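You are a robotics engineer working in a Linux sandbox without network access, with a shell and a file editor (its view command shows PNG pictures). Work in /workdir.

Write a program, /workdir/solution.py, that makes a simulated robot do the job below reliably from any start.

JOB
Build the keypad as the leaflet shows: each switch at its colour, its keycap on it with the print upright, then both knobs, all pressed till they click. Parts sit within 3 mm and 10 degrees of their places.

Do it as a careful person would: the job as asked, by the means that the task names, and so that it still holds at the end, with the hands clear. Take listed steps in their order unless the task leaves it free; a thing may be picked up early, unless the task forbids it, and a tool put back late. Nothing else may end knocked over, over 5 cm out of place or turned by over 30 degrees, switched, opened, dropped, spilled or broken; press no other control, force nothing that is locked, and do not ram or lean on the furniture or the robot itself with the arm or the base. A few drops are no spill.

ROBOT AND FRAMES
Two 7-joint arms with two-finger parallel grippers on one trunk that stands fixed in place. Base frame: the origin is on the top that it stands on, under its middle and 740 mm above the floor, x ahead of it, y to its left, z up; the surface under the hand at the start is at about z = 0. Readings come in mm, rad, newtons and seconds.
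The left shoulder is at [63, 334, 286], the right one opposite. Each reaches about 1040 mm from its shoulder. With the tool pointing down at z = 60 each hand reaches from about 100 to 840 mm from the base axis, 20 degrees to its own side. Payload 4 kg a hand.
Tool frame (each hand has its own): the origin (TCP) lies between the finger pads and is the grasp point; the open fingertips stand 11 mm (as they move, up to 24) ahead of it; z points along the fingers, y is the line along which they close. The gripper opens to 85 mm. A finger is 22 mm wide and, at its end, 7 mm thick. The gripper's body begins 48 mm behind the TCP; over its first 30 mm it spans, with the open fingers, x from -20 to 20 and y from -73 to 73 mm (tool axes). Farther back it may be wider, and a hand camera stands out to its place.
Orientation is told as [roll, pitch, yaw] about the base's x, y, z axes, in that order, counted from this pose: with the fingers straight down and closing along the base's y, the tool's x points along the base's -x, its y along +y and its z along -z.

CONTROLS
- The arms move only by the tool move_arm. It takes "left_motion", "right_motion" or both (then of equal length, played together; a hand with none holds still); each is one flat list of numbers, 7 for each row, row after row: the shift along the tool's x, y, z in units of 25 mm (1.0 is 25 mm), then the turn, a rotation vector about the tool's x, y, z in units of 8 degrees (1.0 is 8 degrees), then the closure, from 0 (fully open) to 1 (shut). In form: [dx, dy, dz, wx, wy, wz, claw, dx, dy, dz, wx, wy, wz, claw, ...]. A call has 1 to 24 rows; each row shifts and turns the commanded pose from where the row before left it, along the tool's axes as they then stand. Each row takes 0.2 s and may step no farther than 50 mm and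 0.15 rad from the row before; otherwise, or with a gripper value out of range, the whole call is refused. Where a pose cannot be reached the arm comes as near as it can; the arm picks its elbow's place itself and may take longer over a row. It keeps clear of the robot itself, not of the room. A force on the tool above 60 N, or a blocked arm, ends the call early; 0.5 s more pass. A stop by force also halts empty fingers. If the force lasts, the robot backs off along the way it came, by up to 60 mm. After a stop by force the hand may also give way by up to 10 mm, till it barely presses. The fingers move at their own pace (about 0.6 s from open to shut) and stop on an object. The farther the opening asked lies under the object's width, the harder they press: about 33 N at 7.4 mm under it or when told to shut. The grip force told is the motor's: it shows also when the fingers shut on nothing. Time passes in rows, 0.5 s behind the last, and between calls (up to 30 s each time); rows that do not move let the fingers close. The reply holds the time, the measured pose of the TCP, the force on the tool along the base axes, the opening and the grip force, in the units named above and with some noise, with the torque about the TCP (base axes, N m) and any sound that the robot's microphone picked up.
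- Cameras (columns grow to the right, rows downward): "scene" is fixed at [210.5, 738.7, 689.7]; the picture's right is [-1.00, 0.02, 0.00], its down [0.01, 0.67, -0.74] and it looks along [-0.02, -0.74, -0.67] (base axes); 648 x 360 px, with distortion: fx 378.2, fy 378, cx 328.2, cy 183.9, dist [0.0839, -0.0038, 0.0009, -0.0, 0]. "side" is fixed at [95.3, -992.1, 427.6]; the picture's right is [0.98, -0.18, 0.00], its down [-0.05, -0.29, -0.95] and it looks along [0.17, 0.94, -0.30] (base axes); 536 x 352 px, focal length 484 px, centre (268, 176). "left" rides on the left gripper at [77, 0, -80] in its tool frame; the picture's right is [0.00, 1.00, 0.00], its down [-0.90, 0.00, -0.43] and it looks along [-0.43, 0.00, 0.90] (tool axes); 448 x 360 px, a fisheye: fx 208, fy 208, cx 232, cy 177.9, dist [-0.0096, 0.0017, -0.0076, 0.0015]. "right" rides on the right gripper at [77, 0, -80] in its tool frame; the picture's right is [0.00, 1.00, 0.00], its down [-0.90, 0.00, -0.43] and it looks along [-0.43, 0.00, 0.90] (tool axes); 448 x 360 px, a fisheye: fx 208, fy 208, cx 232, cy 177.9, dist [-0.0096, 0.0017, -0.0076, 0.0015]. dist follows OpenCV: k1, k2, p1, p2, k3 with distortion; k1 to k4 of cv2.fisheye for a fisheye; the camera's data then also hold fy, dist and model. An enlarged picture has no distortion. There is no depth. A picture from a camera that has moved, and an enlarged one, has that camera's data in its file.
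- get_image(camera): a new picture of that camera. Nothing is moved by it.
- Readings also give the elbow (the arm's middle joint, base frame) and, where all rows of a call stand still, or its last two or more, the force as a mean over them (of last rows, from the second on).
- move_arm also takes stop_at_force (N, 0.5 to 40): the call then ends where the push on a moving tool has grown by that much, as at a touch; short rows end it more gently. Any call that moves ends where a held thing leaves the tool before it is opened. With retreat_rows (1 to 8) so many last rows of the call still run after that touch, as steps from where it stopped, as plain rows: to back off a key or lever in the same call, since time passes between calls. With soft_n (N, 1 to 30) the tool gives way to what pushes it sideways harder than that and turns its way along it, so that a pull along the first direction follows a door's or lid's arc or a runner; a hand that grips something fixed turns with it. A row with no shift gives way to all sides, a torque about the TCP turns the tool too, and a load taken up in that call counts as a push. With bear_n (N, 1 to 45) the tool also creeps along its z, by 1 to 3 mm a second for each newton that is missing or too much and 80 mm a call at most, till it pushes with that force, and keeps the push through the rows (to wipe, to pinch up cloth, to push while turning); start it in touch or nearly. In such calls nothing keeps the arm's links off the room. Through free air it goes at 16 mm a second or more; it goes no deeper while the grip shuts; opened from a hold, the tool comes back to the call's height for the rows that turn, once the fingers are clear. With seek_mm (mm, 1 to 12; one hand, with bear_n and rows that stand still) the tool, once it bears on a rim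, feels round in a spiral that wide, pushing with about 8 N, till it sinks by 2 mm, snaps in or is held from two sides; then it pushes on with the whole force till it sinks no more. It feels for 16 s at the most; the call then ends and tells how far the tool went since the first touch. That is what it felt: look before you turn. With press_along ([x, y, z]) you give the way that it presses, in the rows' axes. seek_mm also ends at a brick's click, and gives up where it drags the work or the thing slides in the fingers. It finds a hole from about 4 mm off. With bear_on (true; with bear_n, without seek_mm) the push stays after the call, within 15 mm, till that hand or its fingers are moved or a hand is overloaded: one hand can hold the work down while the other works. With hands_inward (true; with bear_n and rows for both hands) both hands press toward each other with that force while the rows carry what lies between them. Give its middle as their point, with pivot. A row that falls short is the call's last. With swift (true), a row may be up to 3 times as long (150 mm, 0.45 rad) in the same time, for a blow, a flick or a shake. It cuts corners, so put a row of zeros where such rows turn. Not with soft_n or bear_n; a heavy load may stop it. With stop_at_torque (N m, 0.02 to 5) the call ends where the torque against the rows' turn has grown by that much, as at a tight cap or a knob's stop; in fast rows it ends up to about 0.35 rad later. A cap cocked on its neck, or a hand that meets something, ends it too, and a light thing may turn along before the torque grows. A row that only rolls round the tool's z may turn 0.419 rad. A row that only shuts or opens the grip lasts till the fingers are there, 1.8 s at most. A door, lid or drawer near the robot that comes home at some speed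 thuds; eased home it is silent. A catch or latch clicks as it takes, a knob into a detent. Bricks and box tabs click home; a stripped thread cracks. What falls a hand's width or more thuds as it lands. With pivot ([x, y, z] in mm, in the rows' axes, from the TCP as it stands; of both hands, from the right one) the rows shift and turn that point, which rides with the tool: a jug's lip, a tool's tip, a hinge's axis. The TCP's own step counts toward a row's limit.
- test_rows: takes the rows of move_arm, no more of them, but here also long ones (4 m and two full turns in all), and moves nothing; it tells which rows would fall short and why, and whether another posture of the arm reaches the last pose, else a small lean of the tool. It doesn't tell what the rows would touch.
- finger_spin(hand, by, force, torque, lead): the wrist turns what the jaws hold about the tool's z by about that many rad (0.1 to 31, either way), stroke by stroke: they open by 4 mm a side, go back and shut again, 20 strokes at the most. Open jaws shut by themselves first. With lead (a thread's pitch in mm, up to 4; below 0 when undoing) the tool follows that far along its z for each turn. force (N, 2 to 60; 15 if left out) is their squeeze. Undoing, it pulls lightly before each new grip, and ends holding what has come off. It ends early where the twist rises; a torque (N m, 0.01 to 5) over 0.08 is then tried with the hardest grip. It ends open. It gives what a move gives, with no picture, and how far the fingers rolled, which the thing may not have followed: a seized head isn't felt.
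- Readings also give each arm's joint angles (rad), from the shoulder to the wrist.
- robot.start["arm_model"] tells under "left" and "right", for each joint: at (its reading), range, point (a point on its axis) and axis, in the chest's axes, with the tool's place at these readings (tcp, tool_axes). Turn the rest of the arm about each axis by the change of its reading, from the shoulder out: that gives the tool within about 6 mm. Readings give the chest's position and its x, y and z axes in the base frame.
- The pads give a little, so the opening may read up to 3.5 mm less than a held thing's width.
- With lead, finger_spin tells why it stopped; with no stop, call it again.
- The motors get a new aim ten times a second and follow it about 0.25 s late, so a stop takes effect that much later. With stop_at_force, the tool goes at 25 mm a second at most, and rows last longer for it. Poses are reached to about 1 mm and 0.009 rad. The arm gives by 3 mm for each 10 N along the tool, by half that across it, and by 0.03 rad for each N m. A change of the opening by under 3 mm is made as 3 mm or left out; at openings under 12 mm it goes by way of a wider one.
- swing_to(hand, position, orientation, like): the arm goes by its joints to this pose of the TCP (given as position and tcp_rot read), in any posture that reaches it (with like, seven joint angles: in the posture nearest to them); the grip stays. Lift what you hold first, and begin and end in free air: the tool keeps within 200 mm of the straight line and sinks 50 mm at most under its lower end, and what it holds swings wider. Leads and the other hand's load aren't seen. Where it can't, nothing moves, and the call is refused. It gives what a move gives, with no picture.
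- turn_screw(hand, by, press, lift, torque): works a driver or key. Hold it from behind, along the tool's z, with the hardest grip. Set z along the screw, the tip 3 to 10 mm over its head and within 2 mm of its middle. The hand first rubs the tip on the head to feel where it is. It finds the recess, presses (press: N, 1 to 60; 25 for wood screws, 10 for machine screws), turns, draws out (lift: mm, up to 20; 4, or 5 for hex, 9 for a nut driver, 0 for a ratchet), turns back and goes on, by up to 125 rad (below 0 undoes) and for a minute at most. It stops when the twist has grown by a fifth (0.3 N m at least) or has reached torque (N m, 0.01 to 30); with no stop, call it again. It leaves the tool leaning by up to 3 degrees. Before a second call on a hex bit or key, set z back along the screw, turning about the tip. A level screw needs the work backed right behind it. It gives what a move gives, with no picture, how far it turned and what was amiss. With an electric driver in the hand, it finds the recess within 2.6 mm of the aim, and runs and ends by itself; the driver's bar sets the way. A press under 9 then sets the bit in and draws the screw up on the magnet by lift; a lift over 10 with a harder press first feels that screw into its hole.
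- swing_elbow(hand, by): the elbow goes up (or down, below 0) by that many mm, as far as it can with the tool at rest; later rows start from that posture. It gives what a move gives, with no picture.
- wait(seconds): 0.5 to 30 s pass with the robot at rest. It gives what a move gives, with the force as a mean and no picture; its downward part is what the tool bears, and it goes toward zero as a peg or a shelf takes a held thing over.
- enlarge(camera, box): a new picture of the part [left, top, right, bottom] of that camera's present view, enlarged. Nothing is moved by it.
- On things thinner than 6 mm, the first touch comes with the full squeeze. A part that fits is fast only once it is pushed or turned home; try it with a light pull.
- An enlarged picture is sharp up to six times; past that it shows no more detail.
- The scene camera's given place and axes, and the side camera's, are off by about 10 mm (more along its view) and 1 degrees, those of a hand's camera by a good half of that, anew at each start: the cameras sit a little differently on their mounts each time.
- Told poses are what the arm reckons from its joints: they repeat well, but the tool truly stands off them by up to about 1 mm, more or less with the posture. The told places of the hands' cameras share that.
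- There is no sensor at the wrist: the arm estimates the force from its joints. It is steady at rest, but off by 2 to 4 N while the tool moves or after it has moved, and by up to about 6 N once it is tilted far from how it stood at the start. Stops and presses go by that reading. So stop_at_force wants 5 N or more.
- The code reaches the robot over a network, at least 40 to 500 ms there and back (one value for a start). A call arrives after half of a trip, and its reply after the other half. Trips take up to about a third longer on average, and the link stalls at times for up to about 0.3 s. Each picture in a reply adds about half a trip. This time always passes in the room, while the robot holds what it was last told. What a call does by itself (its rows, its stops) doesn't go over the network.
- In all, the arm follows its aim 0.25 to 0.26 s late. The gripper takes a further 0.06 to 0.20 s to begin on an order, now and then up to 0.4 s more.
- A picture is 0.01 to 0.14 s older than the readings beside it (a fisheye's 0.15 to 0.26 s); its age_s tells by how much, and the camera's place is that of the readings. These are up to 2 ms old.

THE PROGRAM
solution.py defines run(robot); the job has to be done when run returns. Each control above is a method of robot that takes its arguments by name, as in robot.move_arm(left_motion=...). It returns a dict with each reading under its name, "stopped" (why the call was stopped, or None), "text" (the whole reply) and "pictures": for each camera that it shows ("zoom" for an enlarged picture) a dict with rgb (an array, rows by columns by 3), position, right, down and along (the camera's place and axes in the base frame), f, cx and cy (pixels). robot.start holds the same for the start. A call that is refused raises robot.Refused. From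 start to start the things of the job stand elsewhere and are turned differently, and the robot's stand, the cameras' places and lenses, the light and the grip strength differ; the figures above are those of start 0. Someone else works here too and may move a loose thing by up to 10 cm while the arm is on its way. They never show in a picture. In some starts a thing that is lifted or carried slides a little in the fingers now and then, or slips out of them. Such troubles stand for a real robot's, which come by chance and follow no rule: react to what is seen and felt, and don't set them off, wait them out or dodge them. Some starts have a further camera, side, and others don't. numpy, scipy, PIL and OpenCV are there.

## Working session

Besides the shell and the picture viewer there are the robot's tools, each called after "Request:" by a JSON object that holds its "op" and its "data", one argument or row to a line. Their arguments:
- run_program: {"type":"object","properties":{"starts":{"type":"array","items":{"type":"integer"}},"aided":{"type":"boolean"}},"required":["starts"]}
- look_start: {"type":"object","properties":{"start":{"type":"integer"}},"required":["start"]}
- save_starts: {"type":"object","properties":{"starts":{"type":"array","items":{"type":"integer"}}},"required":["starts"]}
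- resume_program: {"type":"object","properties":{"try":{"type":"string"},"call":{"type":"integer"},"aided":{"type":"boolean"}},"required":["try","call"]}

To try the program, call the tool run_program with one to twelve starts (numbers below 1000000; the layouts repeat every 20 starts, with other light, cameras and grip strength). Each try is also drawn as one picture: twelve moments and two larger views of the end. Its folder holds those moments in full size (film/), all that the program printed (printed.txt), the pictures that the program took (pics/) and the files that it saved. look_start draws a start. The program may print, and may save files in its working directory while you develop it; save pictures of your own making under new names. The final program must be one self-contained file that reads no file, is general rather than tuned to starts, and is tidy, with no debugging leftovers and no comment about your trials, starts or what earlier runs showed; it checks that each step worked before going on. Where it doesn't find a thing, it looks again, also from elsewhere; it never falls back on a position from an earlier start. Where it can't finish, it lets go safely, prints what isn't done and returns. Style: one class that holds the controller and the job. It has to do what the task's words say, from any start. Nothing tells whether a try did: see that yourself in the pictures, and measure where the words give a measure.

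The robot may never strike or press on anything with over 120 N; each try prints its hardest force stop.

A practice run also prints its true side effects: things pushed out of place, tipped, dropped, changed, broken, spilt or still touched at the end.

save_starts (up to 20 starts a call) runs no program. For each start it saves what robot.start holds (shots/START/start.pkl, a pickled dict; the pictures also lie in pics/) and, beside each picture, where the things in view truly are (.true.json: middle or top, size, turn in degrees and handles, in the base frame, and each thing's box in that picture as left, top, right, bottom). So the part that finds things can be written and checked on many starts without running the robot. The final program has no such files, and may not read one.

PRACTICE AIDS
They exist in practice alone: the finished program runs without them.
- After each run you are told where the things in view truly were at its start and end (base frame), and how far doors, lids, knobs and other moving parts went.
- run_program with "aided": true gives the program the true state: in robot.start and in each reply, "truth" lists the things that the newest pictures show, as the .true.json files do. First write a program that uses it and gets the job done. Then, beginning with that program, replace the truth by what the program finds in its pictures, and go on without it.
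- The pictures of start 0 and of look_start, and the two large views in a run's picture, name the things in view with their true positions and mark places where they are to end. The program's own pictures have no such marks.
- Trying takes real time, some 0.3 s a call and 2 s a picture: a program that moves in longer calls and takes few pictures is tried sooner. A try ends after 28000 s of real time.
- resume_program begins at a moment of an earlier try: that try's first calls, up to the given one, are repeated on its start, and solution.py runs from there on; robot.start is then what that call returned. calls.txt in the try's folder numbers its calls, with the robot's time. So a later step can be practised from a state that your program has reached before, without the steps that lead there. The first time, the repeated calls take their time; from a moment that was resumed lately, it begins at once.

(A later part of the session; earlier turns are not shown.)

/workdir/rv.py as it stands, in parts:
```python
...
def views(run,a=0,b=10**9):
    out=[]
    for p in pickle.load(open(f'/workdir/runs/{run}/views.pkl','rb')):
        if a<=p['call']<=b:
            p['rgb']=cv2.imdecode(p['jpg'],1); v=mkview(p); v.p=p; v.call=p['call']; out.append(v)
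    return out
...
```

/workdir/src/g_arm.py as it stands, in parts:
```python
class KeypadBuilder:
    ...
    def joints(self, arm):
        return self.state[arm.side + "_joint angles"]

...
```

Request:
{"op": "run_program", "data": {
  "starts": [42,43,44,45,46,47]
}}

```text
start 42: the program ran to its end; ended at 1406 s after 1244 calls; force stops 0; side effects: oc sink was pushed out of place; picture: runs/026_start42/film.png
truly, at the start (base frame, mm): keypad case middle [216.0, 222.0, 18.0], turned -71.0 degrees; red key switch middle [237.0, 430.0, 18.0], turned -103.0 degrees; red keycap middle [249.0, 7.0, 11.0], turned 60.0 degrees; orange key switch middle [136.0, 409.0, 9.0], turned 86.0 degrees; orange keycap middle [47.0, 117.0, 5.0], turned -92.0 degrees; yellow key switch middle [237.0, 354.0, 18.0], turned -90.0 degrees; yellow keycap middle [318.0, 223.0, 5.0], turned 73.0 degrees; green key switch middle [64.0, 410.0, 9.0], turned 162.0 degrees; green keycap middle [164.0, -113.0, 5.0], turned 165.0 degrees; teal key switch middle [113.0, 251.0, 9.0], turned 95.0 degrees; teal keycap middle [32.0, 161.0, 5.0], turned 30.0 degrees; blue key switch middle [292.0, 389.0, 8.0], turned -154.0 degrees; blue keycap middle [286.0, -61.0, 5.0], turned 111.0 degrees; purple keycap middle [112.0, 4.0, 5.0], turned -113.0 degrees; pink key switch middle [300.0, 441.0, 9.0], turned 153.0 degrees; pink keycap middle [237.0, 42.0, 11.0], turned -85.0 degrees
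truly, at the end (base frame, mm): keypad case middle [214.0, 218.0, 18.0], turned -71.0 degrees; red key switch middle [220.0, 277.0, 23.0], turned -161.0 degrees; red keycap middle [220.0, 277.0, 33.0], turned -71.0 degrees; orange keycap middle [227.0, 256.0, 33.0], turned -71.0 degrees; yellow key switch middle [234.0, 235.0, 23.0], turned -71.0 degrees; yellow keycap middle [234.0, 235.0, 33.0], turned -71.0 degrees; green keycap middle [242.0, 215.0, 33.0], turned -70.0 degrees; teal keycap middle [174.0, 261.0, 33.0], turned -70.0 degrees; blue key switch middle [182.0, 240.0, 23.0], turned 109.0 degrees; blue keycap middle [182.0, 240.0, 33.0], turned -71.0 degrees; purple keycap middle [189.0, 219.0, 33.0], turned -71.0 degrees; pink key switch middle [196.0, 199.0, 23.0], turned 20.0 degrees; pink keycap middle [196.0, 199.0, 33.0], turned -70.0 degrees; knurled knob middle [208.0, 163.0, 33.0], turned -18.0 degrees; knurled knob middle [253.0, 179.0, 33.0], turned -110.0 degrees; computer leaflet middle [534.0, -570.0, 133.0], turned -90.0 degrees
undone [] calls 1244 real 1519
cpu 188

start 43: the program ran to its end; ended at 1397 s after 987 calls; force stops 0; side effects: none; picture: runs/026_start43/film.png
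truly, at the start (base frame, mm): keypad case middle [236.0, 84.0, 18.0], turned 143.0 degrees; red key switch middle [351.0, 334.0, 14.0], turned -45.0 degrees; red keycap middle [479.0, -86.0, 5.0], turned -86.0 degrees; orange key switch middle [170.0, 194.0, 9.0], turned 84.0 degrees; orange keycap middle [113.0, -71.0, 5.0], turned -177.0 degrees; yellow key switch middle [435.0, 210.0, 8.0], turned 158.0 degrees; yellow keycap middle [341.0, -36.0, 9.0], turned -103.0 degrees; green key switch middle [231.0, 336.0, 9.0], turned -29.0 degrees; green keycap middle [220.0, -239.0, 5.0], turned -140.0 degrees; teal key switch middle [256.0, 251.0, 9.0], turned -123.0 degrees; teal keycap middle [293.0, -64.0, 11.0], turned -95.0 degrees; blue key switch middle [352.0, 260.0, 13.0], turned 85.0 degrees; blue keycap middle [365.0, -259.0, 5.0], turned -130.0 degrees; purple key switch middle [157.0, 293.0, 9.0], turned 77.0 degrees; purple keycap middle [293.0, -152.0, 11.0], turned -2.0 degrees; pink key switch middle [393.0, 387.0, 9.0], turned -107.0 degrees
truly, at the end (base frame, mm): keypad case middle [235.0, 83.0, 18.0], turned 143.0 degrees; red key switch middle [263.0, 31.0, 23.0], turned 53.0 degrees; red keycap middle [263.0, 31.0, 33.0], turned 143.0 degrees; orange key switch middle [246.0, 44.0, 23.0], turned 53.0 degrees; orange keycap middle [246.0, 44.0, 33.0], turned 143.0 degrees; yellow key switch middle [228.0, 57.0, 23.0], turned -36.0 degrees; yellow keycap middle [228.0, 57.0, 33.0], turned 143.0 degrees; green key switch middle [210.0, 70.0, 23.0], turned -37.0 degrees; green keycap middle [210.0, 70.0, 33.0], turned 143.0 degrees; teal key switch middle [292.0, 69.0, 23.0], turned -126.0 degrees; teal keycap middle [292.0, 69.0, 33.0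], turned 143.0 degrees; blue key switch middle [274.0, 82.0, 23.0], turned 53.0 degrees; blue keycap middle [274.0, 82.0, 33.0], turned 143.0 degrees; purple key switch middle [257.0, 96.0, 23.0], turned 53.0 degrees; purple keycap middle [257.0, 96.0, 33.0], turned 144.0 degrees; pink key switch middle [239.0, 109.0, 23.0], turned -127.0 degrees
undone [] calls 987 real 1405
cpu 90

start 44: the program ran to its end; ended at 953 s after 883 calls; force stops 0; side effects: none; picture: runs/026_start44/film.png
truly, at the start (base frame, mm): keypad case middle [284.0, 80.0, 18.0], turned -176.0 degrees; red key switch middle [436.0, 251.0, 9.0], turned 14.0 degrees; red keycap middle [321.0, -124.0, 11.0], turned -155.0 degrees; orange key switch middle [161.0, 129.0, 9.0], turned 25.0 degrees; orange keycap middle [278.0, -87.0, 11.0], turned 50.0 degrees; yellow key switch middle [390.0, 186.0, 9.0], turned 61.0 degrees; yellow keycap middle [413.0, -15.0, 5.0], turned 152.0 degrees; green key switch middle [280.0, 417.0, 9.0], turned 147.0 degrees; green keycap middle [172.0, -87.0, 5.0], turned -62.0 degrees; teal key switch middle [181.0, 224.0, 9.0], turned -101.0 degrees; teal keycap middle [167.0, -40.0, 5.0], turned -151.0 degrees; blue key switch middle [392.0, 254.0, 9.0], turned 102.0 degrees; blue keycap middle [469.0, -144.0, 5.0], turned -115.0 degrees; purple key switch middle [249.0, 301.0, 9.0], turned -98.0 degrees; purple keycap middle [215.0, -73.0, 5.0], turned 5.0 degrees; pink key switch middle [450.0, 376.0, 9.0], turned 15.0 degrees
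truly, at the end (base frame, mm): keypad case middle [282.0, 81.0, 18.0], turned -175.0 degrees; red key switch middle [338.0, 61.0, 23.0], turned 95.0 degrees; red keycap middle [338.0, 61.0, 33.0], turned -175.0 degrees; orange key switch middle [316.0, 59.0, 23.0], turned 5.0 degrees; orange keycap middle [316.0, 59.0, 33.0], turned -175.0 degrees; yellow key switch middle [294.0, 57.0, 23.0], turned 95.0 degrees; yellow keycap middle [294.0, 57.0, 33.0], turned -175.0 degrees; green key switch middle [272.0, 56.0, 23.0], turned 5.0 degrees; green keycap middle [272.0, 56.0, 33.0], turned -175.0 degrees; teal key switch middle [334.0, 109.0, 23.0], turned -85.0 degrees; teal keycap middle [334.0, 109.0, 33.0], turned -175.0 degrees; blue key switch middle [312.0, 107.0, 23.0], turned 95.0 degrees; blue keycap middle [312.0, 107.0, 33.0], turned -175.0 degrees; purple key switch middle [290.0, 105.0, 23.0], turned -85.0 degrees; purple keycap middle [290.0, 105.0, 33.0], turned -175.0 degrees; pink key switch middle [268.0, 103.0, 23.0], turned 95.0 degrees
undone [] calls 883 real 1074
cpu 61

start 45: the program ran to its end; ended at 1471 s after 1364 calls; force stops 0; side effects: none; picture: runs/026_start45/film.png
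truly, at the start (base frame, mm): keypad case middle [482.0, -4.0, 18.0], turned 6.0 degrees; red key switch middle [266.0, 53.0, 18.0], turned 8.0 degrees; red keycap middle [753.0, 42.0, 11.0], turned -2.0 degrees; orange key switch middle [271.0, -102.0, 9.0], turned 127.0 degrees; orange keycap middle [550.0, -163.0, 5.0], turned 63.0 degrees; yellow key switch middle [353.0, 65.0, 18.0], turned 8.0 degrees; yellow keycap middle [595.0, -46.0, 5.0], turned -127.0 degrees; green key switch middle [100.0, 25.0, 9.0], turned -158.0 degrees; green keycap middle [789.0, -34.0, 8.0], turned -123.0 degrees; teal key switch middle [407.0, -117.0, 9.0], turned -103.0 degrees; teal keycap middle [482.0, -150.0, 5.0], turned -93.0 degrees; blue key switch middle [317.0, 41.0, 12.0], turned -161.0 degrees; blue keycap middle [797.0, 38.0, 11.0], turned -1.0 degrees; purple key switch middle [381.0, -166.0, 9.0], turned 40.0 degrees; purple keycap middle [612.0, -183.0, 5.0], turned -112.0 degrees; pink key switch middle [206.0, 62.0, 13.0], turned 156.0 degrees
truly, at the end (base frame, mm): keypad case middle [477.0, -3.0, 18.0], turned 7.0 degrees; red key switch middle [421.0, 14.0, 23.0], turned 97.0 degrees; red keycap middle [421.0, 14.0, 33.0], turned 8.0 degrees; orange key switch middle [442.0, 17.0, 23.0], turned 97.0 degrees; orange keycap middle [442.0, 17.0, 33.0], turned 7.0 degrees; yellow key switch middle [464.0, 20.0, 23.0], turned 7.0 degrees; yellow keycap middle [464.0, 20.0, 33.0], turned 7.0 degrees; green key switch middle [486.0, 23.0, 23.0], turned -82.0 degrees; green keycap middle [486.0, 23.0, 33.0], turned 8.0 degrees; teal key switch middle [427.0, -33.0, 23.0], turned -173.0 degrees; teal keycap middle [427.0, -33.0, 33.0], turned 7.0 degrees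; blue key switch middle [449.0, -30.0, 23.0], turned 97.0 degrees; blue keycap middle [449.0, -30.0, 33.0], turned 7.0 degrees; purple key switch middle [470.0, -28.0, 23.0], turned 7.0 degrees; purple keycap middle [470.0, -28.0, 33.0], turned 7.0 degrees; pink key switch middle [492.0, -25.0, 23.0], turned 7.0 degrees
undone [] calls 1364 real 1532
cpu 129

start 46: the program ran to its end; ended at 938 s after 883 calls; force stops 0; side effects: none; picture: runs/026_start46/film.png
truly, at the start (base frame, mm): keypad case middle [303.0, 122.0, 18.0], turned 174.0 degrees; red key switch middle [393.0, 229.0, 9.0], turned -95.0 degrees; red keycap middle [337.0, -102.0, 11.0], turned -87.0 degrees; orange key switch middle [174.0, 328.0, 9.0], turned 23.0 degrees; orange keycap middle [216.0, 34.0, 5.0], turned 33.0 degrees; yellow key switch middle [386.0, 274.0, 9.0], turned -175.0 degrees; yellow keycap middle [425.0, -3.0, 5.0], turned -54.0 degrees; green key switch middle [131.0, 335.0, 9.0], turned 94.0 degrees; green keycap middle [158.0, -154.0, 5.0], turned -24.0 degrees; teal key switch middle [169.0, 166.0, 9.0], turned 110.0 degrees; teal keycap middle [169.0, 44.0, 5.0], turned 7.0 degrees; blue key switch middle [316.0, 298.0, 13.0], turned 111.0 degrees; blue keycap middle [277.0, -228.0, 5.0], turned -180.0 degrees; purple key switch middle [195.0, 277.0, 9.0], turned -46.0 degrees; purple keycap middle [269.0, -109.0, 10.0], turned 103.0 degrees; pink key switch middle [373.0, 441.0, 9.0], turned 27.0 degrees
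truly, at the end (base frame, mm): keypad case middle [301.0, 121.0, 18.0], turned 175.0 degrees; red key switch middle [353.0, 91.0, 23.0], turned -95.0 degrees; red keycap middle [353.0, 91.0, 33.0], turned 175.0 degrees; orange key switch middle [331.0, 93.0, 23.0], turned -5.0 degrees; orange keycap middle [331.0, 93.0, 33.0], turned 175.0 degrees; yellow key switch middle [309.0, 95.0, 23.0], turned 174.0 degrees; yellow keycap middle [309.0, 95.0, 33.0], turned 174.0 degrees; green key switch middle [287.0, 97.0, 23.0], turned -95.0 degrees; green keycap middle [287.0, 97.0, 33.0], turned 175.0 degrees; teal key switch middle [357.0, 138.0, 23.0], turned 84.0 degrees; teal keycap middle [357.0, 138.0, 33.0], turned 174.0 degrees; blue key switch middle [335.0, 140.0, 23.0], turned 85.0 degrees; blue keycap middle [335.0, 140.0, 33.0], turned 175.0 degrees; purple key switch middle [314.0, 143.0, 23.0], turned -96.0 degrees; purple keycap middle [314.0, 143.0, 33.0], turned 175.0 degrees; pink key switch middle [292.0, 145.0, 23.0], turned -6.0 degrees
undone [] calls 883 real 1095
cpu 72

start 47: the program ran to its end; ended at 1163 s after 1066 calls; force stops 0; side effects: none; picture: runs/026_start47/film.png
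truly, at the start (base frame, mm): keypad case middle [301.0, 189.0, 18.0], turned 12.0 degrees; red key switch middle [425.0, 334.0, 9.0], turned -65.0 degrees; red keycap middle [337.0, -2.0, 11.0], turned -87.0 degrees; orange key switch middle [142.0, 354.0, 9.0], turned -5.0 degrees; orange keycap middle [293.0, 42.0, 11.0], turned -4.0 degrees; yellow key switch middle [436.0, 404.0, 9.0], turned -55.0 degrees; yellow keycap middle [350.0, 94.0, 11.0], turned -49.0 degrees; green key switch middle [174.0, 525.0, 9.0], turned -40.0 degrees; green keycap middle [162.0, -106.0, 5.0], turned 86.0 degrees; teal key switch middle [285.0, 288.0, 9.0], turned 73.0 degrees; teal keycap middle [293.0, 86.0, 11.0], turned -95.0 degrees; blue key switch middle [337.0, 398.0, 18.0], turned -90.0 degrees; blue keycap middle [292.0, -118.0, 5.0], turned -151.0 degrees; purple key switch middle [216.0, 349.0, 9.0], turned 124.0 degrees; purple keycap middle [302.0, -11.0, 11.0], turned 93.0 degrees; pink key switch middle [432.0, 474.0, 9.0], turned 32.0 degrees
truly, at the end (base frame, mm): keypad case middle [300.0, 185.0, 18.0], turned 14.0 degrees; red key switch middle [242.0, 197.0, 23.0], turned 14.0 degrees; red keycap middle [242.0, 197.0, 33.0], turned 14.0 degrees; orange key switch middle [263.0, 202.0, 23.0], turned -76.0 degrees; orange keycap middle [263.0, 202.0, 33.0], turned 14.0 degrees; yellow key switch middle [285.0, 207.0, 23.0], turned -76.0 degrees; yellow keycap middle [285.0, 207.0, 33.0], turned 13.0 degrees; green key switch middle [306.0, 212.0, 23.0], turned -166.0 degrees; green keycap middle [306.0, 212.0, 33.0], turned 14.0 degrees; teal key switch middle [253.0, 150.0, 23.0], turned 103.0 degrees; teal keycap middle [253.0, 150.0, 33.0],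 turned 14.0 degrees; blue key switch middle [274.0, 155.0, 23.0], turned -76.0 degrees; blue keycap middle [274.0, 155.0, 33.0], turned 13.0 degrees; purple key switch middle [296.0, 161.0, 23.0], turned 104.0 degrees; purple keycap middle [296.0, 161.0, 33.0], turned 13.0 degrees; pink key switch middle [317.0, 166.0, 23.0], turned -76.0 degrees
undone [] calls 1066 real 1261
cpu 110
```

```bash
cd /workdir && python sm.py runs/026_start42 | cut -c1-330; grep -n "heard\|leant\|HARD\|stopped in" runs/026_start42/log.txt | grep -v "snap\|stopped in row [0-9]* (\(lef\|rig\)'" | cut -c1-260 | head; ls runs/026_start42 runs/026_start42/film; python - <<'P'
import numpy as np
np.set_printoptions(suppress=True,linewidth=200,precision=2)
J=np.load('runs/026_start42/joints.npy')
for r in J[(J[:,3]<-100)&(J[:,4]<170)]: print(int(r[0]),'LR'[1-int(r[1])],r[2:5].round(),r[5:8].round(),r[8:].round(1))
P
```

```text
== runs/026_start42 short 3 undone [] calls 1244 real 1519
cpu 188
   plain: Rd0.5 Rd2.0 Rd1.1 Rd0.8 Rd1.2 Rd2.1 Rd-0.2
   110 red-switch  i L15 P i R d1.4 *25
   180 orange-switch  i L30 P i L30 P i R37 d1.5 *25
   325 green-switch  i L45 P i R39 d1.6 *25
   403 teal-switch  i R30 P i R d1.2 *25
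   471 blue-switch  i R15 P i R15 P i R37 d2.0 *25
   589 purple-switch  i i L15 P i R d1.4 *25
   666 pink-switch  i i L15 P i R d0.6 *25
   868 green-keycap  i L P i R d0.3 *25
   1023 purple-keycap  i R15 P i R d1.4 *25
   1126 black-knob  i R d1.4 tips! *25
   1165 black-knob  i L15 P i R d1.0 tips! *40
runs/026_start42:
calls.txt
film
film.png
joints.npy
log.txt
pics
printed.txt
solution.py
views.pkl

runs/026_start42/film:
00_0s.png
01_36s.png
02_99s.png
03_141s.png
04_239s.png
05_332s.png
06_508s.png
07_700s.png
08_864s.png
09_1011s.png
10_1246s.png
11_1406s.png
235 L [ 435. -137.   66.] [414. 288. 510.] [ 0.1  1.  -0.9  1.7  0.8  0.3  0.2]
236 L [ 436. -138.   46.] [418. 279. 501.] [ 0.2  1.  -0.9  1.7  0.9  0.3  0.2]
237 L [ 435. -138.   26.] [422. 270. 492.] [ 0.2  1.1 -0.8  1.7  0.9  0.2  0.2]
238 L [ 436. -137.   26.] [422. 270. 491.] [ 0.2  1.1 -0.8  1.7  0.9  0.2  0.2]
239 L [ 435. -130.   48.] [418. 287. 504.] [ 0.1  1.  -0.9  1.8  0.9  0.3  0.2]
240 L [ 435. -130.   48.] [418. 287. 503.] [ 0.1  1.  -0.9  1.8  0.9  0.3  0.2]
246 L [ 436. -150.   67.] [375. 138. 489.] [ 0.6  1.1 -0.8  1.1  0.7  1.2  0.2]
257 R [ 371. -289.  163.] [ 192. -348.  685.] [-0.1  0.3  0.3  2.2 -0.7  1.   2. ]
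258 R [ 386. -238.   57.] [ 319. -403.  609.] [-0.3  0.7  0.   2.2 -1.   0.8  2.8]
261 R [ 436. -178.   46.] [ 346. -362.  593.] [-0.1  0.8  0.   2.1 -1.1  0.7  2.7]
263 R [ 436. -176.   41.] [ 350. -363.  589.] [-0.1  0.8 -0.   2.1 -1.2  0.7  2.7]
264 R [ 436. -167.   28.] [ 360. -362.  579.] [-0.1  0.8 -0.   2.1 -1.2  0.7  2.8]
265 R [ 436. -167.   28.] [ 360. -362.  579.] [-0.1  0.8 -0.   2.1 -1.2  0.7  2.8]
267 R [ 436. -178.   58.] [ 336. -361.  602.] [-0.1  0.7  0.   2.1 -1.1  0.7  2.7]
359 L [ 435. -148.  151.] [304. 145. 575.] [ 0.7  0.8 -0.4  1.2  0.3  1.1  0.5]
360 L [ 434. -148.   71.] [323. 127. 544.] [ 0.7  0.9 -0.4  1.3  0.3  0.9  0.5]
361 L [ 434. -148.   51.] [327. 122. 535.] [ 0.7  0.9 -0.4  1.3  0.3  0.9  0.5]
362 L [ 435. -148.   31.] [332. 116. 525.] [ 0.7  1.  -0.4  1.3  0.3  0.8  0.5]
363 L [ 435. -148.   30.] [333. 116. 524.] [ 0.7  1.  -0.4  1.3  0.3  0.8  0.5]
364 L [ 434. -147.   56.] [326. 124. 538.] [ 0.7  0.9 -0.4  1.3  0.3  0.9  0.5]
365 L [ 434. -147.   55.] [326. 124. 538.] [ 0.7  0.9 -0.4  1.3  0.3  0.9  0.5]
370 L [ 435. -150.   68.] [317. 100. 527.] [ 0.7  1.  -0.3  1.2  0.3  1.1  0.5]
380 R [ 371. -289.  165.] [ 182. -397.  683.] [-0.5  0.3 -0.2  2.1 -0.6  0.9  1.9]
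381 R [ 387. -239.   55.] [ 299. -498.  589.] [-0.6  0.8 -0.4  2.2 -0.7  0.6  2.6]
384 R [ 436. -179.   45.] [ 341. -460.  571.] [-0.4  0.8 -0.4  2.1 -0.8  0.5  2.4]
386 R [ 435. -176.   42.] [ 340. -451.  576.] [-0.4  0.8 -0.4  2.1 -0.8  0.5  2.4]
387 R [ 435. -167.   29.] [ 351. -453.  563.] [-0.4  0.9 -0.5  2.1 -0.8  0.4  2.5]
388 R [ 435. -167.   29.] [ 352. -453.  563.] [-0.4  0.9 -0.5  2.1 -0.8  0.4  2.5]
390 R [ 435. -178.   58.] [ 327. -444.  591.] [-0.4  0.8 -0.4  2.1 -0.8  0.5  2.4]
889 L [ 165. -114.   49.] [242.  93. 582.] [ 0.9  0.8 -0.6  1.8  0.6  0.8 -0.1]
891 L [ 164. -112.   42.] [243.  90. 579.] [ 0.9  0.8 -0.6  1.8  0.7  0.7 -0.1]
892 L [ 165. -112.   27.] [244.  81. 571.] [ 1.   0.8 -0.6  1.8  0.7  0.7 -0.1]
893 L [ 165. -112.   27.] [244.  81. 572.] [ 1.   0.8 -0.6  1.8  0.7  0.7 -0.1]
894 L [ 164. -112.   60.] [241. 100. 588.] [ 0.9  0.8 -0.6  1.8  0.6  0.8 -0. ]
896 L [ 255. -124.   90.] [247. 119. 598.] [ 0.9  0.7 -0.5  1.6  0.4  0.9 -0.5]
897 L [ 390. -143.   89.] [266.  93. 566.] [ 0.9  0.8 -0.2  1.3  0.1  1.  -1.2]
898 L [ 436. -150.   67.] [281.  74. 536.] [ 0.9  0.9 -0.1  1.2  0.1  1.  -1.5]
899 L [ 435. -150.   47.] [288.  71. 527.] [ 0.9  1.  -0.1  1.2  0.1  1.  -1.5]
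900 L [ 435. -150.   28.] [292.  65. 517.] [ 0.9  1.  -0.1  1.2  0.1  1.  -1.5]
901 L [ 435. -150.   26.] [292.  65. 516.] [ 0.9  1.  -0.1  1.2  0.1  1.  -1.5]
902 L [ 435. -149.   52.] [286.  72. 529.] [ 0.9  1.  -0.1  1.2  0.1  1.  -1.5]
903 L [ 435. -149.   52.] [286.  72. 529.] [ 0.9  1.  -0.1  1.2  0.1  1.  -1.5]
908 L [ 436. -150.   62.] [300.  85. 530.] [ 0.8  1.  -0.2  1.2  0.2  1.  -1. ]
919 R [ 467. -212.   94.] [ 295. -338.  635.] [-0.   0.6 -0.4  1.9  0.3  0.7  1.5]
922 R [ 434. -150.   49.] [ 315. -283.  617.] [ 0.2  0.7 -0.3  1.9  0.4  0.6  1.2]
924 R [ 435. -151.   43.] [ 320. -284.  613.] [ 0.2  0.7 -0.4  1.9  0.4  0.6  1.3]
925 R [ 436. -151.   27.] [ 330. -278.  604.] [ 0.2  0.7 -0.3  2.   0.4  0.5  1.3]
926 R [ 436. -151.   27.] [ 330. -278.  604.] [ 0.2  0.7 -0.3  2.   0.4  0.5  1.3]
928 R [ 436. -151.   60.] [ 310. -291.  622.] [ 0.2  0.7 -0.4  1.9  0.4  0.6  1.3]
```

View /workdir/runs/026_start42/film.png

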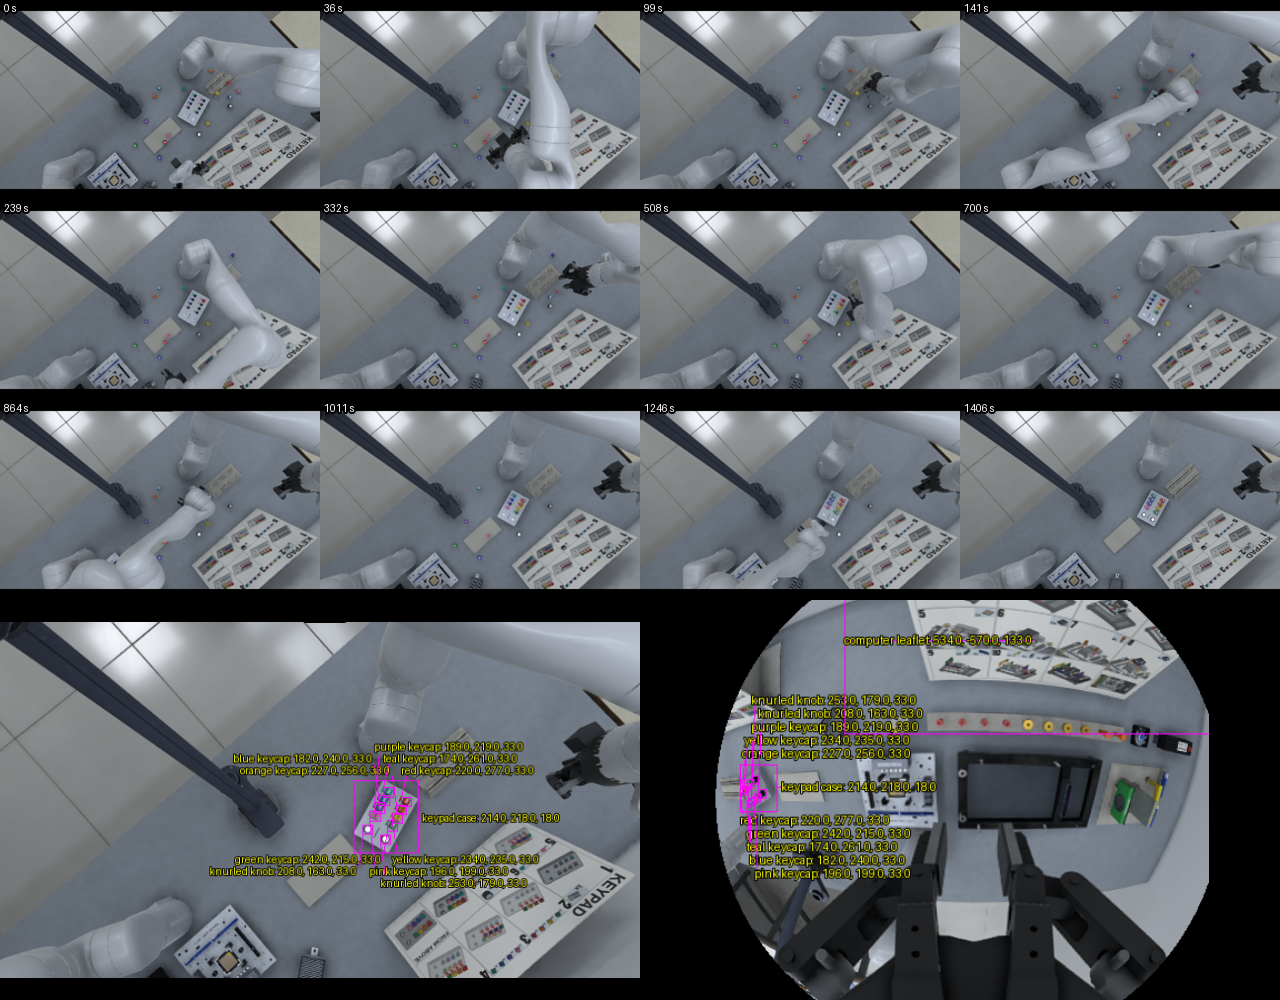

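```bash
cd /workdir && cat src/f_find.py && sed -n 20,60p src/b_model.py && cat rv.py && ls *.py
```

```text
def clusters(points, link):
    """The larger groups of points that hang together."""
    labels = fclusterdata(points, link, "distance") if len(points) > 1 else []
    return [points[labels == label] for label in set(labels) if (labels == label).sum() >= 20]


def leaning_sheet(points):
    """The corners of the sheet that most of some points lie on, the two on the table first."""
    trios = points[np.random.default_rng(0).integers(len(points), size=(300, 3))]
    normals = unit(np.cross(trios[:, 1] - trios[:, 0], trios[:, 2] - trios[:, 0]))
    flat = abs(((points - trios[:, :1]) * normals[:, None]).sum(2)) < 7
    sheet = points[flat[(flat.sum(1) * (norm(normals[:, :2], axis=1) > 0.6)).argmax()]]
    middle = sheet.mean(0)
    normal = np.linalg.svd(sheet - middle)[2][2]
    level = unit(np.cross(UP, normal * np.sign(normal @ ([250, 0, 400] - middle))))
    slope = np.cross(normal, level)
    slope *= np.sign(slope[2])
    if len(sheet) < 0.4 * len(points) or slope[2] < 0.5:
        return None
    along, ends = (sheet - middle) @ level, (np.array([0, LEAFLET_TOP]) - middle[2]) / slope[2]
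    return middle + grid(ends, [along.min() - 25, along.max() + 25]) @ [slope, level]


def find_obstacles(points, case):
    """Convex bodies round the leaflets and other things on the table, and the walls behind the leaflets."""
    points = points[(points[:, 2] > 28) & (points[:, 2] < 420) & (norm(points[:, :2] - case[:2, 3], axis=1) > 120)]
    points = points[cKDTree(points).query_ball_point(points, 32, return_length=True) > 3]
    sheets = [sheet for sheet in map(leaning_sheet, clusters(points[points[:, 2] > 70], 85)) if sheet is not None]
    bodies = [obstacle(solid(sheet, sheet * [1, 1, 0] - UP)) for sheet in sheets]
    for body in bodies:
        points = points[depth_in(body, points) < -50]
    bodies += [obstacle(solid(group, group * [1, 1, 0] - UP))
               for group in clusters(points[points[:, 2] < 120], 45)]
    backs = [unit(np.cross(UP, sheet[1] - sheet[0])) for sheet in sheets]
    return bodies, [np.r_[-back, sheet[0] @ back + 220] for back, sheet in zip(backs, sheets)]


def has_rails(views, frame):
    """Whether a holder at a pose shows two dark grooves along it."""
    lines = apply(frame, grid(span(70, 5), [-23.5, 0, 23.5], [8])).reshape(-1, 3, 3)
    for view in views:
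        whole = shows(view, lines).all(1)
        if whole.sum() > 12:
            left, middle, right = np.percentile(sample(view.light, project(view, lines[whole])[0]).mean(2), 75, axis=0)
            if min(left, right) < 0.6 * middle:
                return True
    return False


def find_holders(views):
    """Convex bodies round the beige trays and strips that parts are laid out on."""
    places = grid(np.arange(0, 850, 2), span(600, 2), [5]).reshape(425, -1, 3)
    votes = 0
    for view in views:
        red, _, blue = cv2.split(sample(balanced(view), project(view, places)[0]))
        votes = votes + shows(view, places) * np.where((0.6 * red < blue) & (blue < 0.92 * red), 1, -1)
    mask = cv2.morphologyEx(filled(np.uint8(votes > 0)), cv2.MORPH_OPEN, np.ones((5, 5)))
    bodies = []
    for outline in cv2.findContours(mask, cv2.RETR_EXTERNAL, cv2.CHAIN_APPROX_SIMPLE)[0]:
        middle, size, degrees = cv2.minAreaRect(np.float32(places[outline[:, 0, 1], outline[:, 0, 0], :2]))
        if norm(np.sort(size) - (84, 174)) < 14:
            frame = pose(about("z", degrees + 90 * np.argmax(size)), (*middle, 0))
            bodies += [obstacle(body, frame) for body in (TRAY if has_rails(views, frame) else STRIP)]
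    return bodies


def find_case(views, seated):
    """The case's pose, from the pattern of its colours and then from its edges, and how well the edges fit."""
    marks = {}
    for colour, at in HOLES.items():
        marks[colour] = ((*at, 33) if ("keycap", at) in seated else (*at, 27) if ("switch", at) in seated
                         else (*BARS[colour], PLATE))
    seen = [blob for view in views for colour in COLOURS for blob in blobs(view, colour)]
    if len(seen) < 4:
        return None, 0.0
    local = np.array([marks[blob.colour] for blob in seen])
    places = np.array([at_height(blob.view.eye, blob.ray, marks[blob.colour][2]) for blob in seen])
    colours = np.array([[blob.colour == colour for colour in COLOURS] for blob in seen])
    apart = norm(local[:, None] - local, axis=2)
    guesses = []
    for a, b in np.argwhere(np.triu((apart > 40) & (abs(apart - norm(places[:, None] - places, axis=2)) < 5))):
        frame = pose(about("z", heading(places[b] - places[a]) - heading(local[b] - local[a])))
        frame[:2, 3] = (places[[a, b]] - apply(frame, local[[a, b]])).mean(0)[:2]
        agree = np.exp(-0.5 * (norm(apply(frame, local) - places, axis=1) / 3.5) ** 2)
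        guesses.append((frame, np.sqrt(agree @ colours).sum()))
    if not guesses:
        return None, 0.0
    frame, _ = best_fit(guesses)
    middle = apply(frame, np.array(list(marks.values())))
    return fit_case(sorted(views, key=lambda view: -shows(view, middle).sum() * view.f / gap(view.camera, frame))[:3],
                    seated, frame)


def fit_case(views, seated, guess):
    """The case's pose near a guess, and the share of its edges that were found."""
    model = assembly(seated)
    shifts = grid(span(7, 0.7), span(7, 0.7), [0])
    guesses = [frame for degrees in (0, -3, 3)
               for frame in best_shifts(views, model, guess @ pose(about("z", degrees)), shifts, 0.7)]
    return best_fit(fit_pose(views, model, frame, (2, 1.3, 0.8, 0.5, 0.3), (2, 2, 1, 0.3, 0.3, 4)) for frame in guesses)


def case_patches(case, seated, colour):
    """Bodies round what has a part's colour on the case."""
    places = SHAFTS if colour == "black" else [HOLES[colour]]
    bodies = [solid(square(11, 11, PLATE, at), square(10, 10, KINDS[name].seat + 17, at))
              for name, at in seated if at in places]
    flats = ([square(9, 9, PLATE, at) for at in HOLES.values()] if colour == "black"
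             else [square(8.5, 3.7, PLATE, BARS[colour])])
    return [moved(body, case) for body in bodies + [solid(flat, flat - UP) for flat in flats]]


def bare_places(views, places, radius):
    """Which places show as bare table all round, in the views that see them."""
    ring = np.array([point for share in (0.2, 0.5, 0.75, 1) for point in circle(radius * share, 0, sides=16)])
    points = places[:, None] + ring
    bare, watchers = np.zeros(len(places)), np.zeros(len(places))
    for view in views:
        whole = shows(view, points).all(1)
        if whole.any():
            colours = sample(balanced(view), project(view, points[whole])[0])
            grey = colours.mean(2)
            plain = (np.ptp(colours, axis=2) < 0.12 * grey).all(1) & (grey.min(1) > 0.72 * grey.max(1))
            bare[whole] += plain & (grey.min(1) > 0.55)
            watchers += whole
    return (bare >= 2) & (bare > 0.6 * watchers)

def frustum(*levels):
    return solid(*[square(half, half, z) for half, z in levels])


def barrel(*levels, at=(0, 0)):
    return solid(*[circle(radius, z, at) for radius, z in levels])


MOUNT = pose(about("y", -25.5) @ about("z", 90), (77, 0, -80.3))
DOWN = np.diag([-1.0, 1.0, -1.0])
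WIDE, GAPE, TIP = 85.0, 30.0, 24.3
WRIST, UPPER_ARM, FOREARM = 309.0, 421.0, 314.0
REGRIP = 12.0
SHOULDERS = {"left": np.array([60.0, 330.0, 286.0]), "right": np.array([60.0, -330.0, 286.0])}
HAND_BODY = [solid(square(20, 73, -52), square(20, 73, -100)),
             solid(circle(40, -80, sides=8), circle(50, -160, sides=8), circle(60, -WRIST - 40, sides=8)),
             solid(square(45, 28, -68, (65, 0)), square(45, 28, -200, (65, 0)))]
STATIONS = ((210, -15), (80, -15), (80, 30), (190, 30), (290, 30))
OTHER_STATIONS = ((440, -10), (290, -25), (140, -30), (40, 5), (140, 20), (290, 10), (440, 25))

# For each colour: its hue, how far the hue may stray, and the least saturation.
HUES = {"red": (2, 10, 0.36), "orange": (23, 11, 0.48), "yellow": (48, 13, 0.48), "green": (130, 24, 0.28),
        "teal": (179, 20, 0.3), "blue": (223, 20, 0.34), "purple": (270, 24, 0.28), "pink": (-23, 14, 0.24)}
COLOURS = tuple(HUES)
PLATE = 22.0
HOLES = dict(zip(COLOURS, [(x, y) for y in (25, -23) for x in (-54, -32, -10, 12)]))
BARS = {colour: (x, y - 13.75) for colour, (x, y) in HOLES.items()}
SHAFTS = ((50, 24), (50, -24))

SWITCH = shape([frustum((7.8, 8.3), (7.8, 9.35)),
                frustum((7.45, 8.8), (6.48, 14.0), (6.15, 14.5), (5.6, 14.72)),
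                solid(square(2, 0.55, 14), square(2, 0.55, 18.45)),
                solid(square(0.55, 2, 14), square(0.55, 2, 18.45)),
                frustum((5.9, 3.35), (6.93, 4.9), (6.93, 8.8)),
                barrel((1.95, 0), (1.95, 4))], spacing=0.8)
CAP = shape([frustum((9, 0), (7.4, 9.3))], spacing=0.8)
KNOB = shape([barrel((9.8, 0), (9.8, 15.8), (9.1, 16.5))], [circle(7.5, 16.51)], spacing=0.8)
CASE = [solid(rounded(75, 48, 6, 0, 3), rounded(75, 48, 6, PLATE, 3))] + [
    solid(circle(3.2, PLATE, at, 8), circle(3.2, 35.5, at, 8)) for at in SHAFTS]
STRIP = [solid(square(90.5, 45.5, -5), square(90.5, 45.5, 6))]
from off import *
def views(run,a=0,b=10**9):
    out=[]
    for p in pickle.load(open(f'/workdir/runs/{run}/views.pkl','rb')):
        if a<=p['call']<=b:
            p['rgb']=cv2.imdecode(p['jpg'],1); v=mkview(p); v.p=p; v.call=p['call']; out.append(v)
    return out
def sheet(vs,name,cols=4,size=300):
    ims=[]
    for v in vs:
        im=cv2.resize(getattr(v,'im',v.rgb[:,:,::-1]),(size,size),interpolation=cv2.INTER_AREA); cv2.putText(im,f"{v.call} {v.arm.side[0]}",(4,16),0,0.55,(0,255,255),2); ims.append(im)
    while len(ims)%cols: ims.append(ims[0]*0)
    cv2.imwrite(f'/workdir/v/{name}.png',np.vstack([np.hstack(ims[i:i+cols]) for i in range(0,len(ims),cols)]))
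if __name__=='__main__':
    vs=[v for r in sys.argv[2:] for v in views(sys.argv[1],*map(int,r.split('-')))]
    sheet(vs,'s',min(len(vs),5),260)
a1.py
a2.py
a3.py
a4.py
a5.py
a6.py
a7.py
a8.py
base.py
dev.py
dev2.py
dv.py
ed.py
el.py
el2.py
em.py
exp1.py
exp2.py
exp3.py
exp4.py
exp5.py
exp6.py
exp7.py
exp_common.py
final.py
fl.py
fx.py
g3.py
g4.py
g_.py
geo1.py
geo2.py
lay.py
ll.py
mont.py
off.py
pl.py
pl2.py
pl3.py
pl4.py
rv.py
sk.py
sk2.py
sl.py
sm.py
solution.py
sw.py
t1.py
t2.py
t3.py
t5.py
tr.py
tr2.py
tr3.py
tr4.py
tr5.py
tr6.py
truth.py
vis.py
```

```bash
cd /workdir && cat off.py fx.py; grep -n "def stereo_points" -B2 -A42 src/d_see.py; grep -n "survey" runs/026_start42/log.txt | head -3; python - <<'P'
from rv import *
vs=views('026_start42',0,110); print([(v.call,v.arm.side[0]) for v in vs][-40:])
P
```

```text
# offline helpers on top of the real code
import pickle,glob,sys,os,time
for _f in ['/workdir/src/head.py']+sorted(f for f in glob.glob('/workdir/src/[a-f]_*.py')): exec(compile(open(_f).read(),_f,'exec'))
from mont import mont
from truth import truth
np.set_printoptions(suppress=True,linewidth=200,precision=2)
def p6(T): return np.r_[T[:3,3],np.degrees(Rotation.from_matrix(T[:3,:3]).as_rotvec())].round(2)
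def draw(v,model,T,im=None,col=(0,255,0),screens=(),r=10):
    im=v.rgb[:,:,::-1].copy() if im is None else im
    for u in visible_marks(v,model,T,screens)[1]: cv2.circle(im,tuple((u*16).astype(int)),r,col,-1,cv2.LINE_AA,4)
    return im
def survey(s,verbose=False):
    d=pickle.load(open(f'/workdir/runs/009_start{s}/survey.pkl','rb')); arms={h:Record(side=h,mount=MOUNT,white=np.ones(3)) for h in SHOULDERS}
    for h,a in arms.items():
        c=f'/workdir/v/mount{s}{h}.npy'
        if os.path.exists(c) and not verbose: a.mount=np.load(c); continue
        vs=[new_view(p,p['tool'],p['opening'],a) for p in d if p['tag']=='cal' and p['side']==h]
        t=time.time(); a.mount,sh=find_mount(vs); np.save(c,a.mount)
        if verbose: print(s,h,p6(inv(MOUNT)@a.mount),round(sh,2),[p6(inv(a.mount)@find_mount(vs[i:i+2])[0]) for i in (0,2)],round(time.time()-t,1))
    V=[new_view(p,p['tool'],p['opening'],arms[p['side']]) for p in d if p['tag']=='tile']
    if 'table_colour' in globals():
        for a in arms.values(): a.white=table_colour([v for v in V if v.arm is a])
    return V
SS=(0,1,2,3,5,6,9,12,13,17)
def mkview(p):
    a=Record(side=p['side'],mount=p['mount'],white=p['white']); v=new_view(p,p['tool'],p['opening'],a); v.truth=p.get('truth'); return v
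def near(s):
    d=pickle.load(open(f'/workdir/runs/010_start{s}/near.pkl','rb'))
    for e in d: e['views']=[mkview(p) for p in e['views']]; e['s']=s
    return d
NS=(0,1,2,3,5,10,12,17)
def true_of(e):
    T=[t for t in truth(e['s']).values() if t['name'].startswith(e['colour']) and norm(np.array(t['centre'])-e['place'])<20]
    return T[0] if T else None
from rv import *
def first_survey(run):
    L=open(f'runs/{run}/log.txt').read().split('\n')
    a=next(int(l[:4]) for l in L if l[5:].strip().startswith('survey')); b=next(int(l[:4]) for l in L if '= survey' in l)
    V=views(run,a,b); arms={}
    for v in V: v.arm=arms.setdefault(v.arm.side,v.arm)
    for a in arms.values(): a.white=table_colour([v for v in V if v.arm is a])
    return V
def ortho(V,k=0.55):
    xs,ys=np.arange(760,-60,-1/k),np.arange(620,-560,-1/k); pts=np.stack([*np.meshgrid(xs,ys,indexing='ij'),np.zeros((len(xs),len(ys)))],-1)
    im=np.zeros(pts.shape,np.uint8); best=np.zeros(pts.shape[:2])
    for v in V:
        d=pts-v.eye; q=shows(v,pts)*(-d[...,2]/norm(d,axis=2)); s=sample(v.rgb,project(v,pts)[0]); m=q>best; im[m]=s[m]; best=np.maximum(best,q)
    return im[:,:,::-1].copy(),lambda p:(int((620-p[1])*k),int((760-p[0])*k))
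def outline(im,P,body,z,col):
    g=grid(np.arange(-60,760,4),np.arange(-560,620,4),[z]); g=g[depth_in(body,g)>0]
    if len(g)>2: cv2.polylines(im,[cv2.convexHull(np.array([P(p) for p in g]))],True,col,1)
if __name__=='__main__':
    ims=[]
    for run in sys.argv[1:]:
        V=first_survey(run); case,_=find_case(V,()); pts=stereo_points(V); F,W=find_obstacles(pts,case); im,P=ortho(V)
        for b in F+ROBOT_BODY[:2]: outline(im,P,b,10,(0,0,255)); outline(im,P,b,100,(255,0,255))
        for p in pts[pts[:,2]>28]: cv2.circle(im,P(p),1,(0,255,255) if p[2]>70 else (255,255,0),-1)
        cv2.putText(im,run,(4,16),0,0.6,(0,255,255),2); ims.append(im)
    cv2.imwrite('v/s.png',np.vstack([np.hstack(ims[i:i+2]) for i in range(0,len(ims),2)]))
108-
109-
110:def stereo_points(views):
111-    """Points of textured things that two views from different places agree on."""
112-    finder, matcher = cv2.SIFT_create(400, contrastThreshold=0.03), cv2.BFMatcher()
113-    features = []
114-    for view in views:
115-        keys, codes = finder.detectAndCompute(cv2.cvtColor(view.rgb, cv2.COLOR_RGB2GRAY),
116-                                              cv2.erode(view.open, np.ones((15, 15), np.uint8)))
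117-        if len(keys) > 3:
118-            features.append((view.eye, sight(view, [key.pt for key in keys]), codes))
119-    points = [np.zeros((0, 3))]
120-    for (eye, rays, codes), (other_eye, other_rays, other_codes) in combinations(features, 2):
121-        pairs = 60 < norm(eye - other_eye) < 330 and [
122-            (best.queryIdx, best.trainIdx) for best, second in matcher.knnMatch(codes, other_codes, 2)
123-            if best.distance < 0.75 * second.distance]
124-        if pairs:
125-            first, second = np.array(pairs).T
126-            point, miss = meet(np.array([eye, other_eye]), np.stack([rays[first], other_rays[second]], 1))
127-            ahead = ((point - eye) * rays[first]).sum(1) > 60
128-            points.append(point[(miss < 1.2) & ahead & (angle(rays[first], other_rays[second]) > 7)])
129-    points = np.vstack(points)
130-    return points[np.unique((points / 3).round(), axis=0, return_index=True)[1]]
3:  29  survey ((210 -15) (80 -15) (80 30) (190 30))
6: 110  = survey -> True
[(58, 'l'), (59, 'l'), (60, 'l'), (61, 'l'), (64, 'l'), (65, 'l'), (66, 'l'), (67, 'l'), (68, 'l'), (69, 'l'), (72, 'r'), (73, 'r'), (74, 'r'), (75, 'r'), (76, 'r'), (77, 'r'), (80, 'r'), (81, 'r'), (82, 'r'), (83, 'r'), (84, 'r'), (85, 'r'), (88, 'r'), (89, 'r'), (90, 'r'), (91, 'r'), (92, 'r'), (93, 'r'), (96, 'r'), (97, 'r'), (98, 'r'), (99, 'r'), (100, 'r'), (101, 'r'), (105, 'r'), (106, 'r'), (107, 'r'), (108, 'r'), (109, 'r'), (110, 'r')]
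```

```bash
cd /workdir && python fx.py 026_start42 026_start43 && ls runs | grep -E "^0(1[6-9]|2)" | tr '\n' ' '
```

```text
016_start20 016_start21 016_start22 016_start25 017_start23 017_start26 017_start27 017_start28 018_start24 018_start29 018_start30 018_start31 018_start33 018_start34 018_start35 018_start36 019_start34 019_start35 020_start34 021_start37 021_start38 022_start32 022_start39 023_start32 024_start40 024_start41 024_start42 024_start52 025_start42 026_start42 026_start43 026_start44 026_start45 026_start46 026_start47 
```

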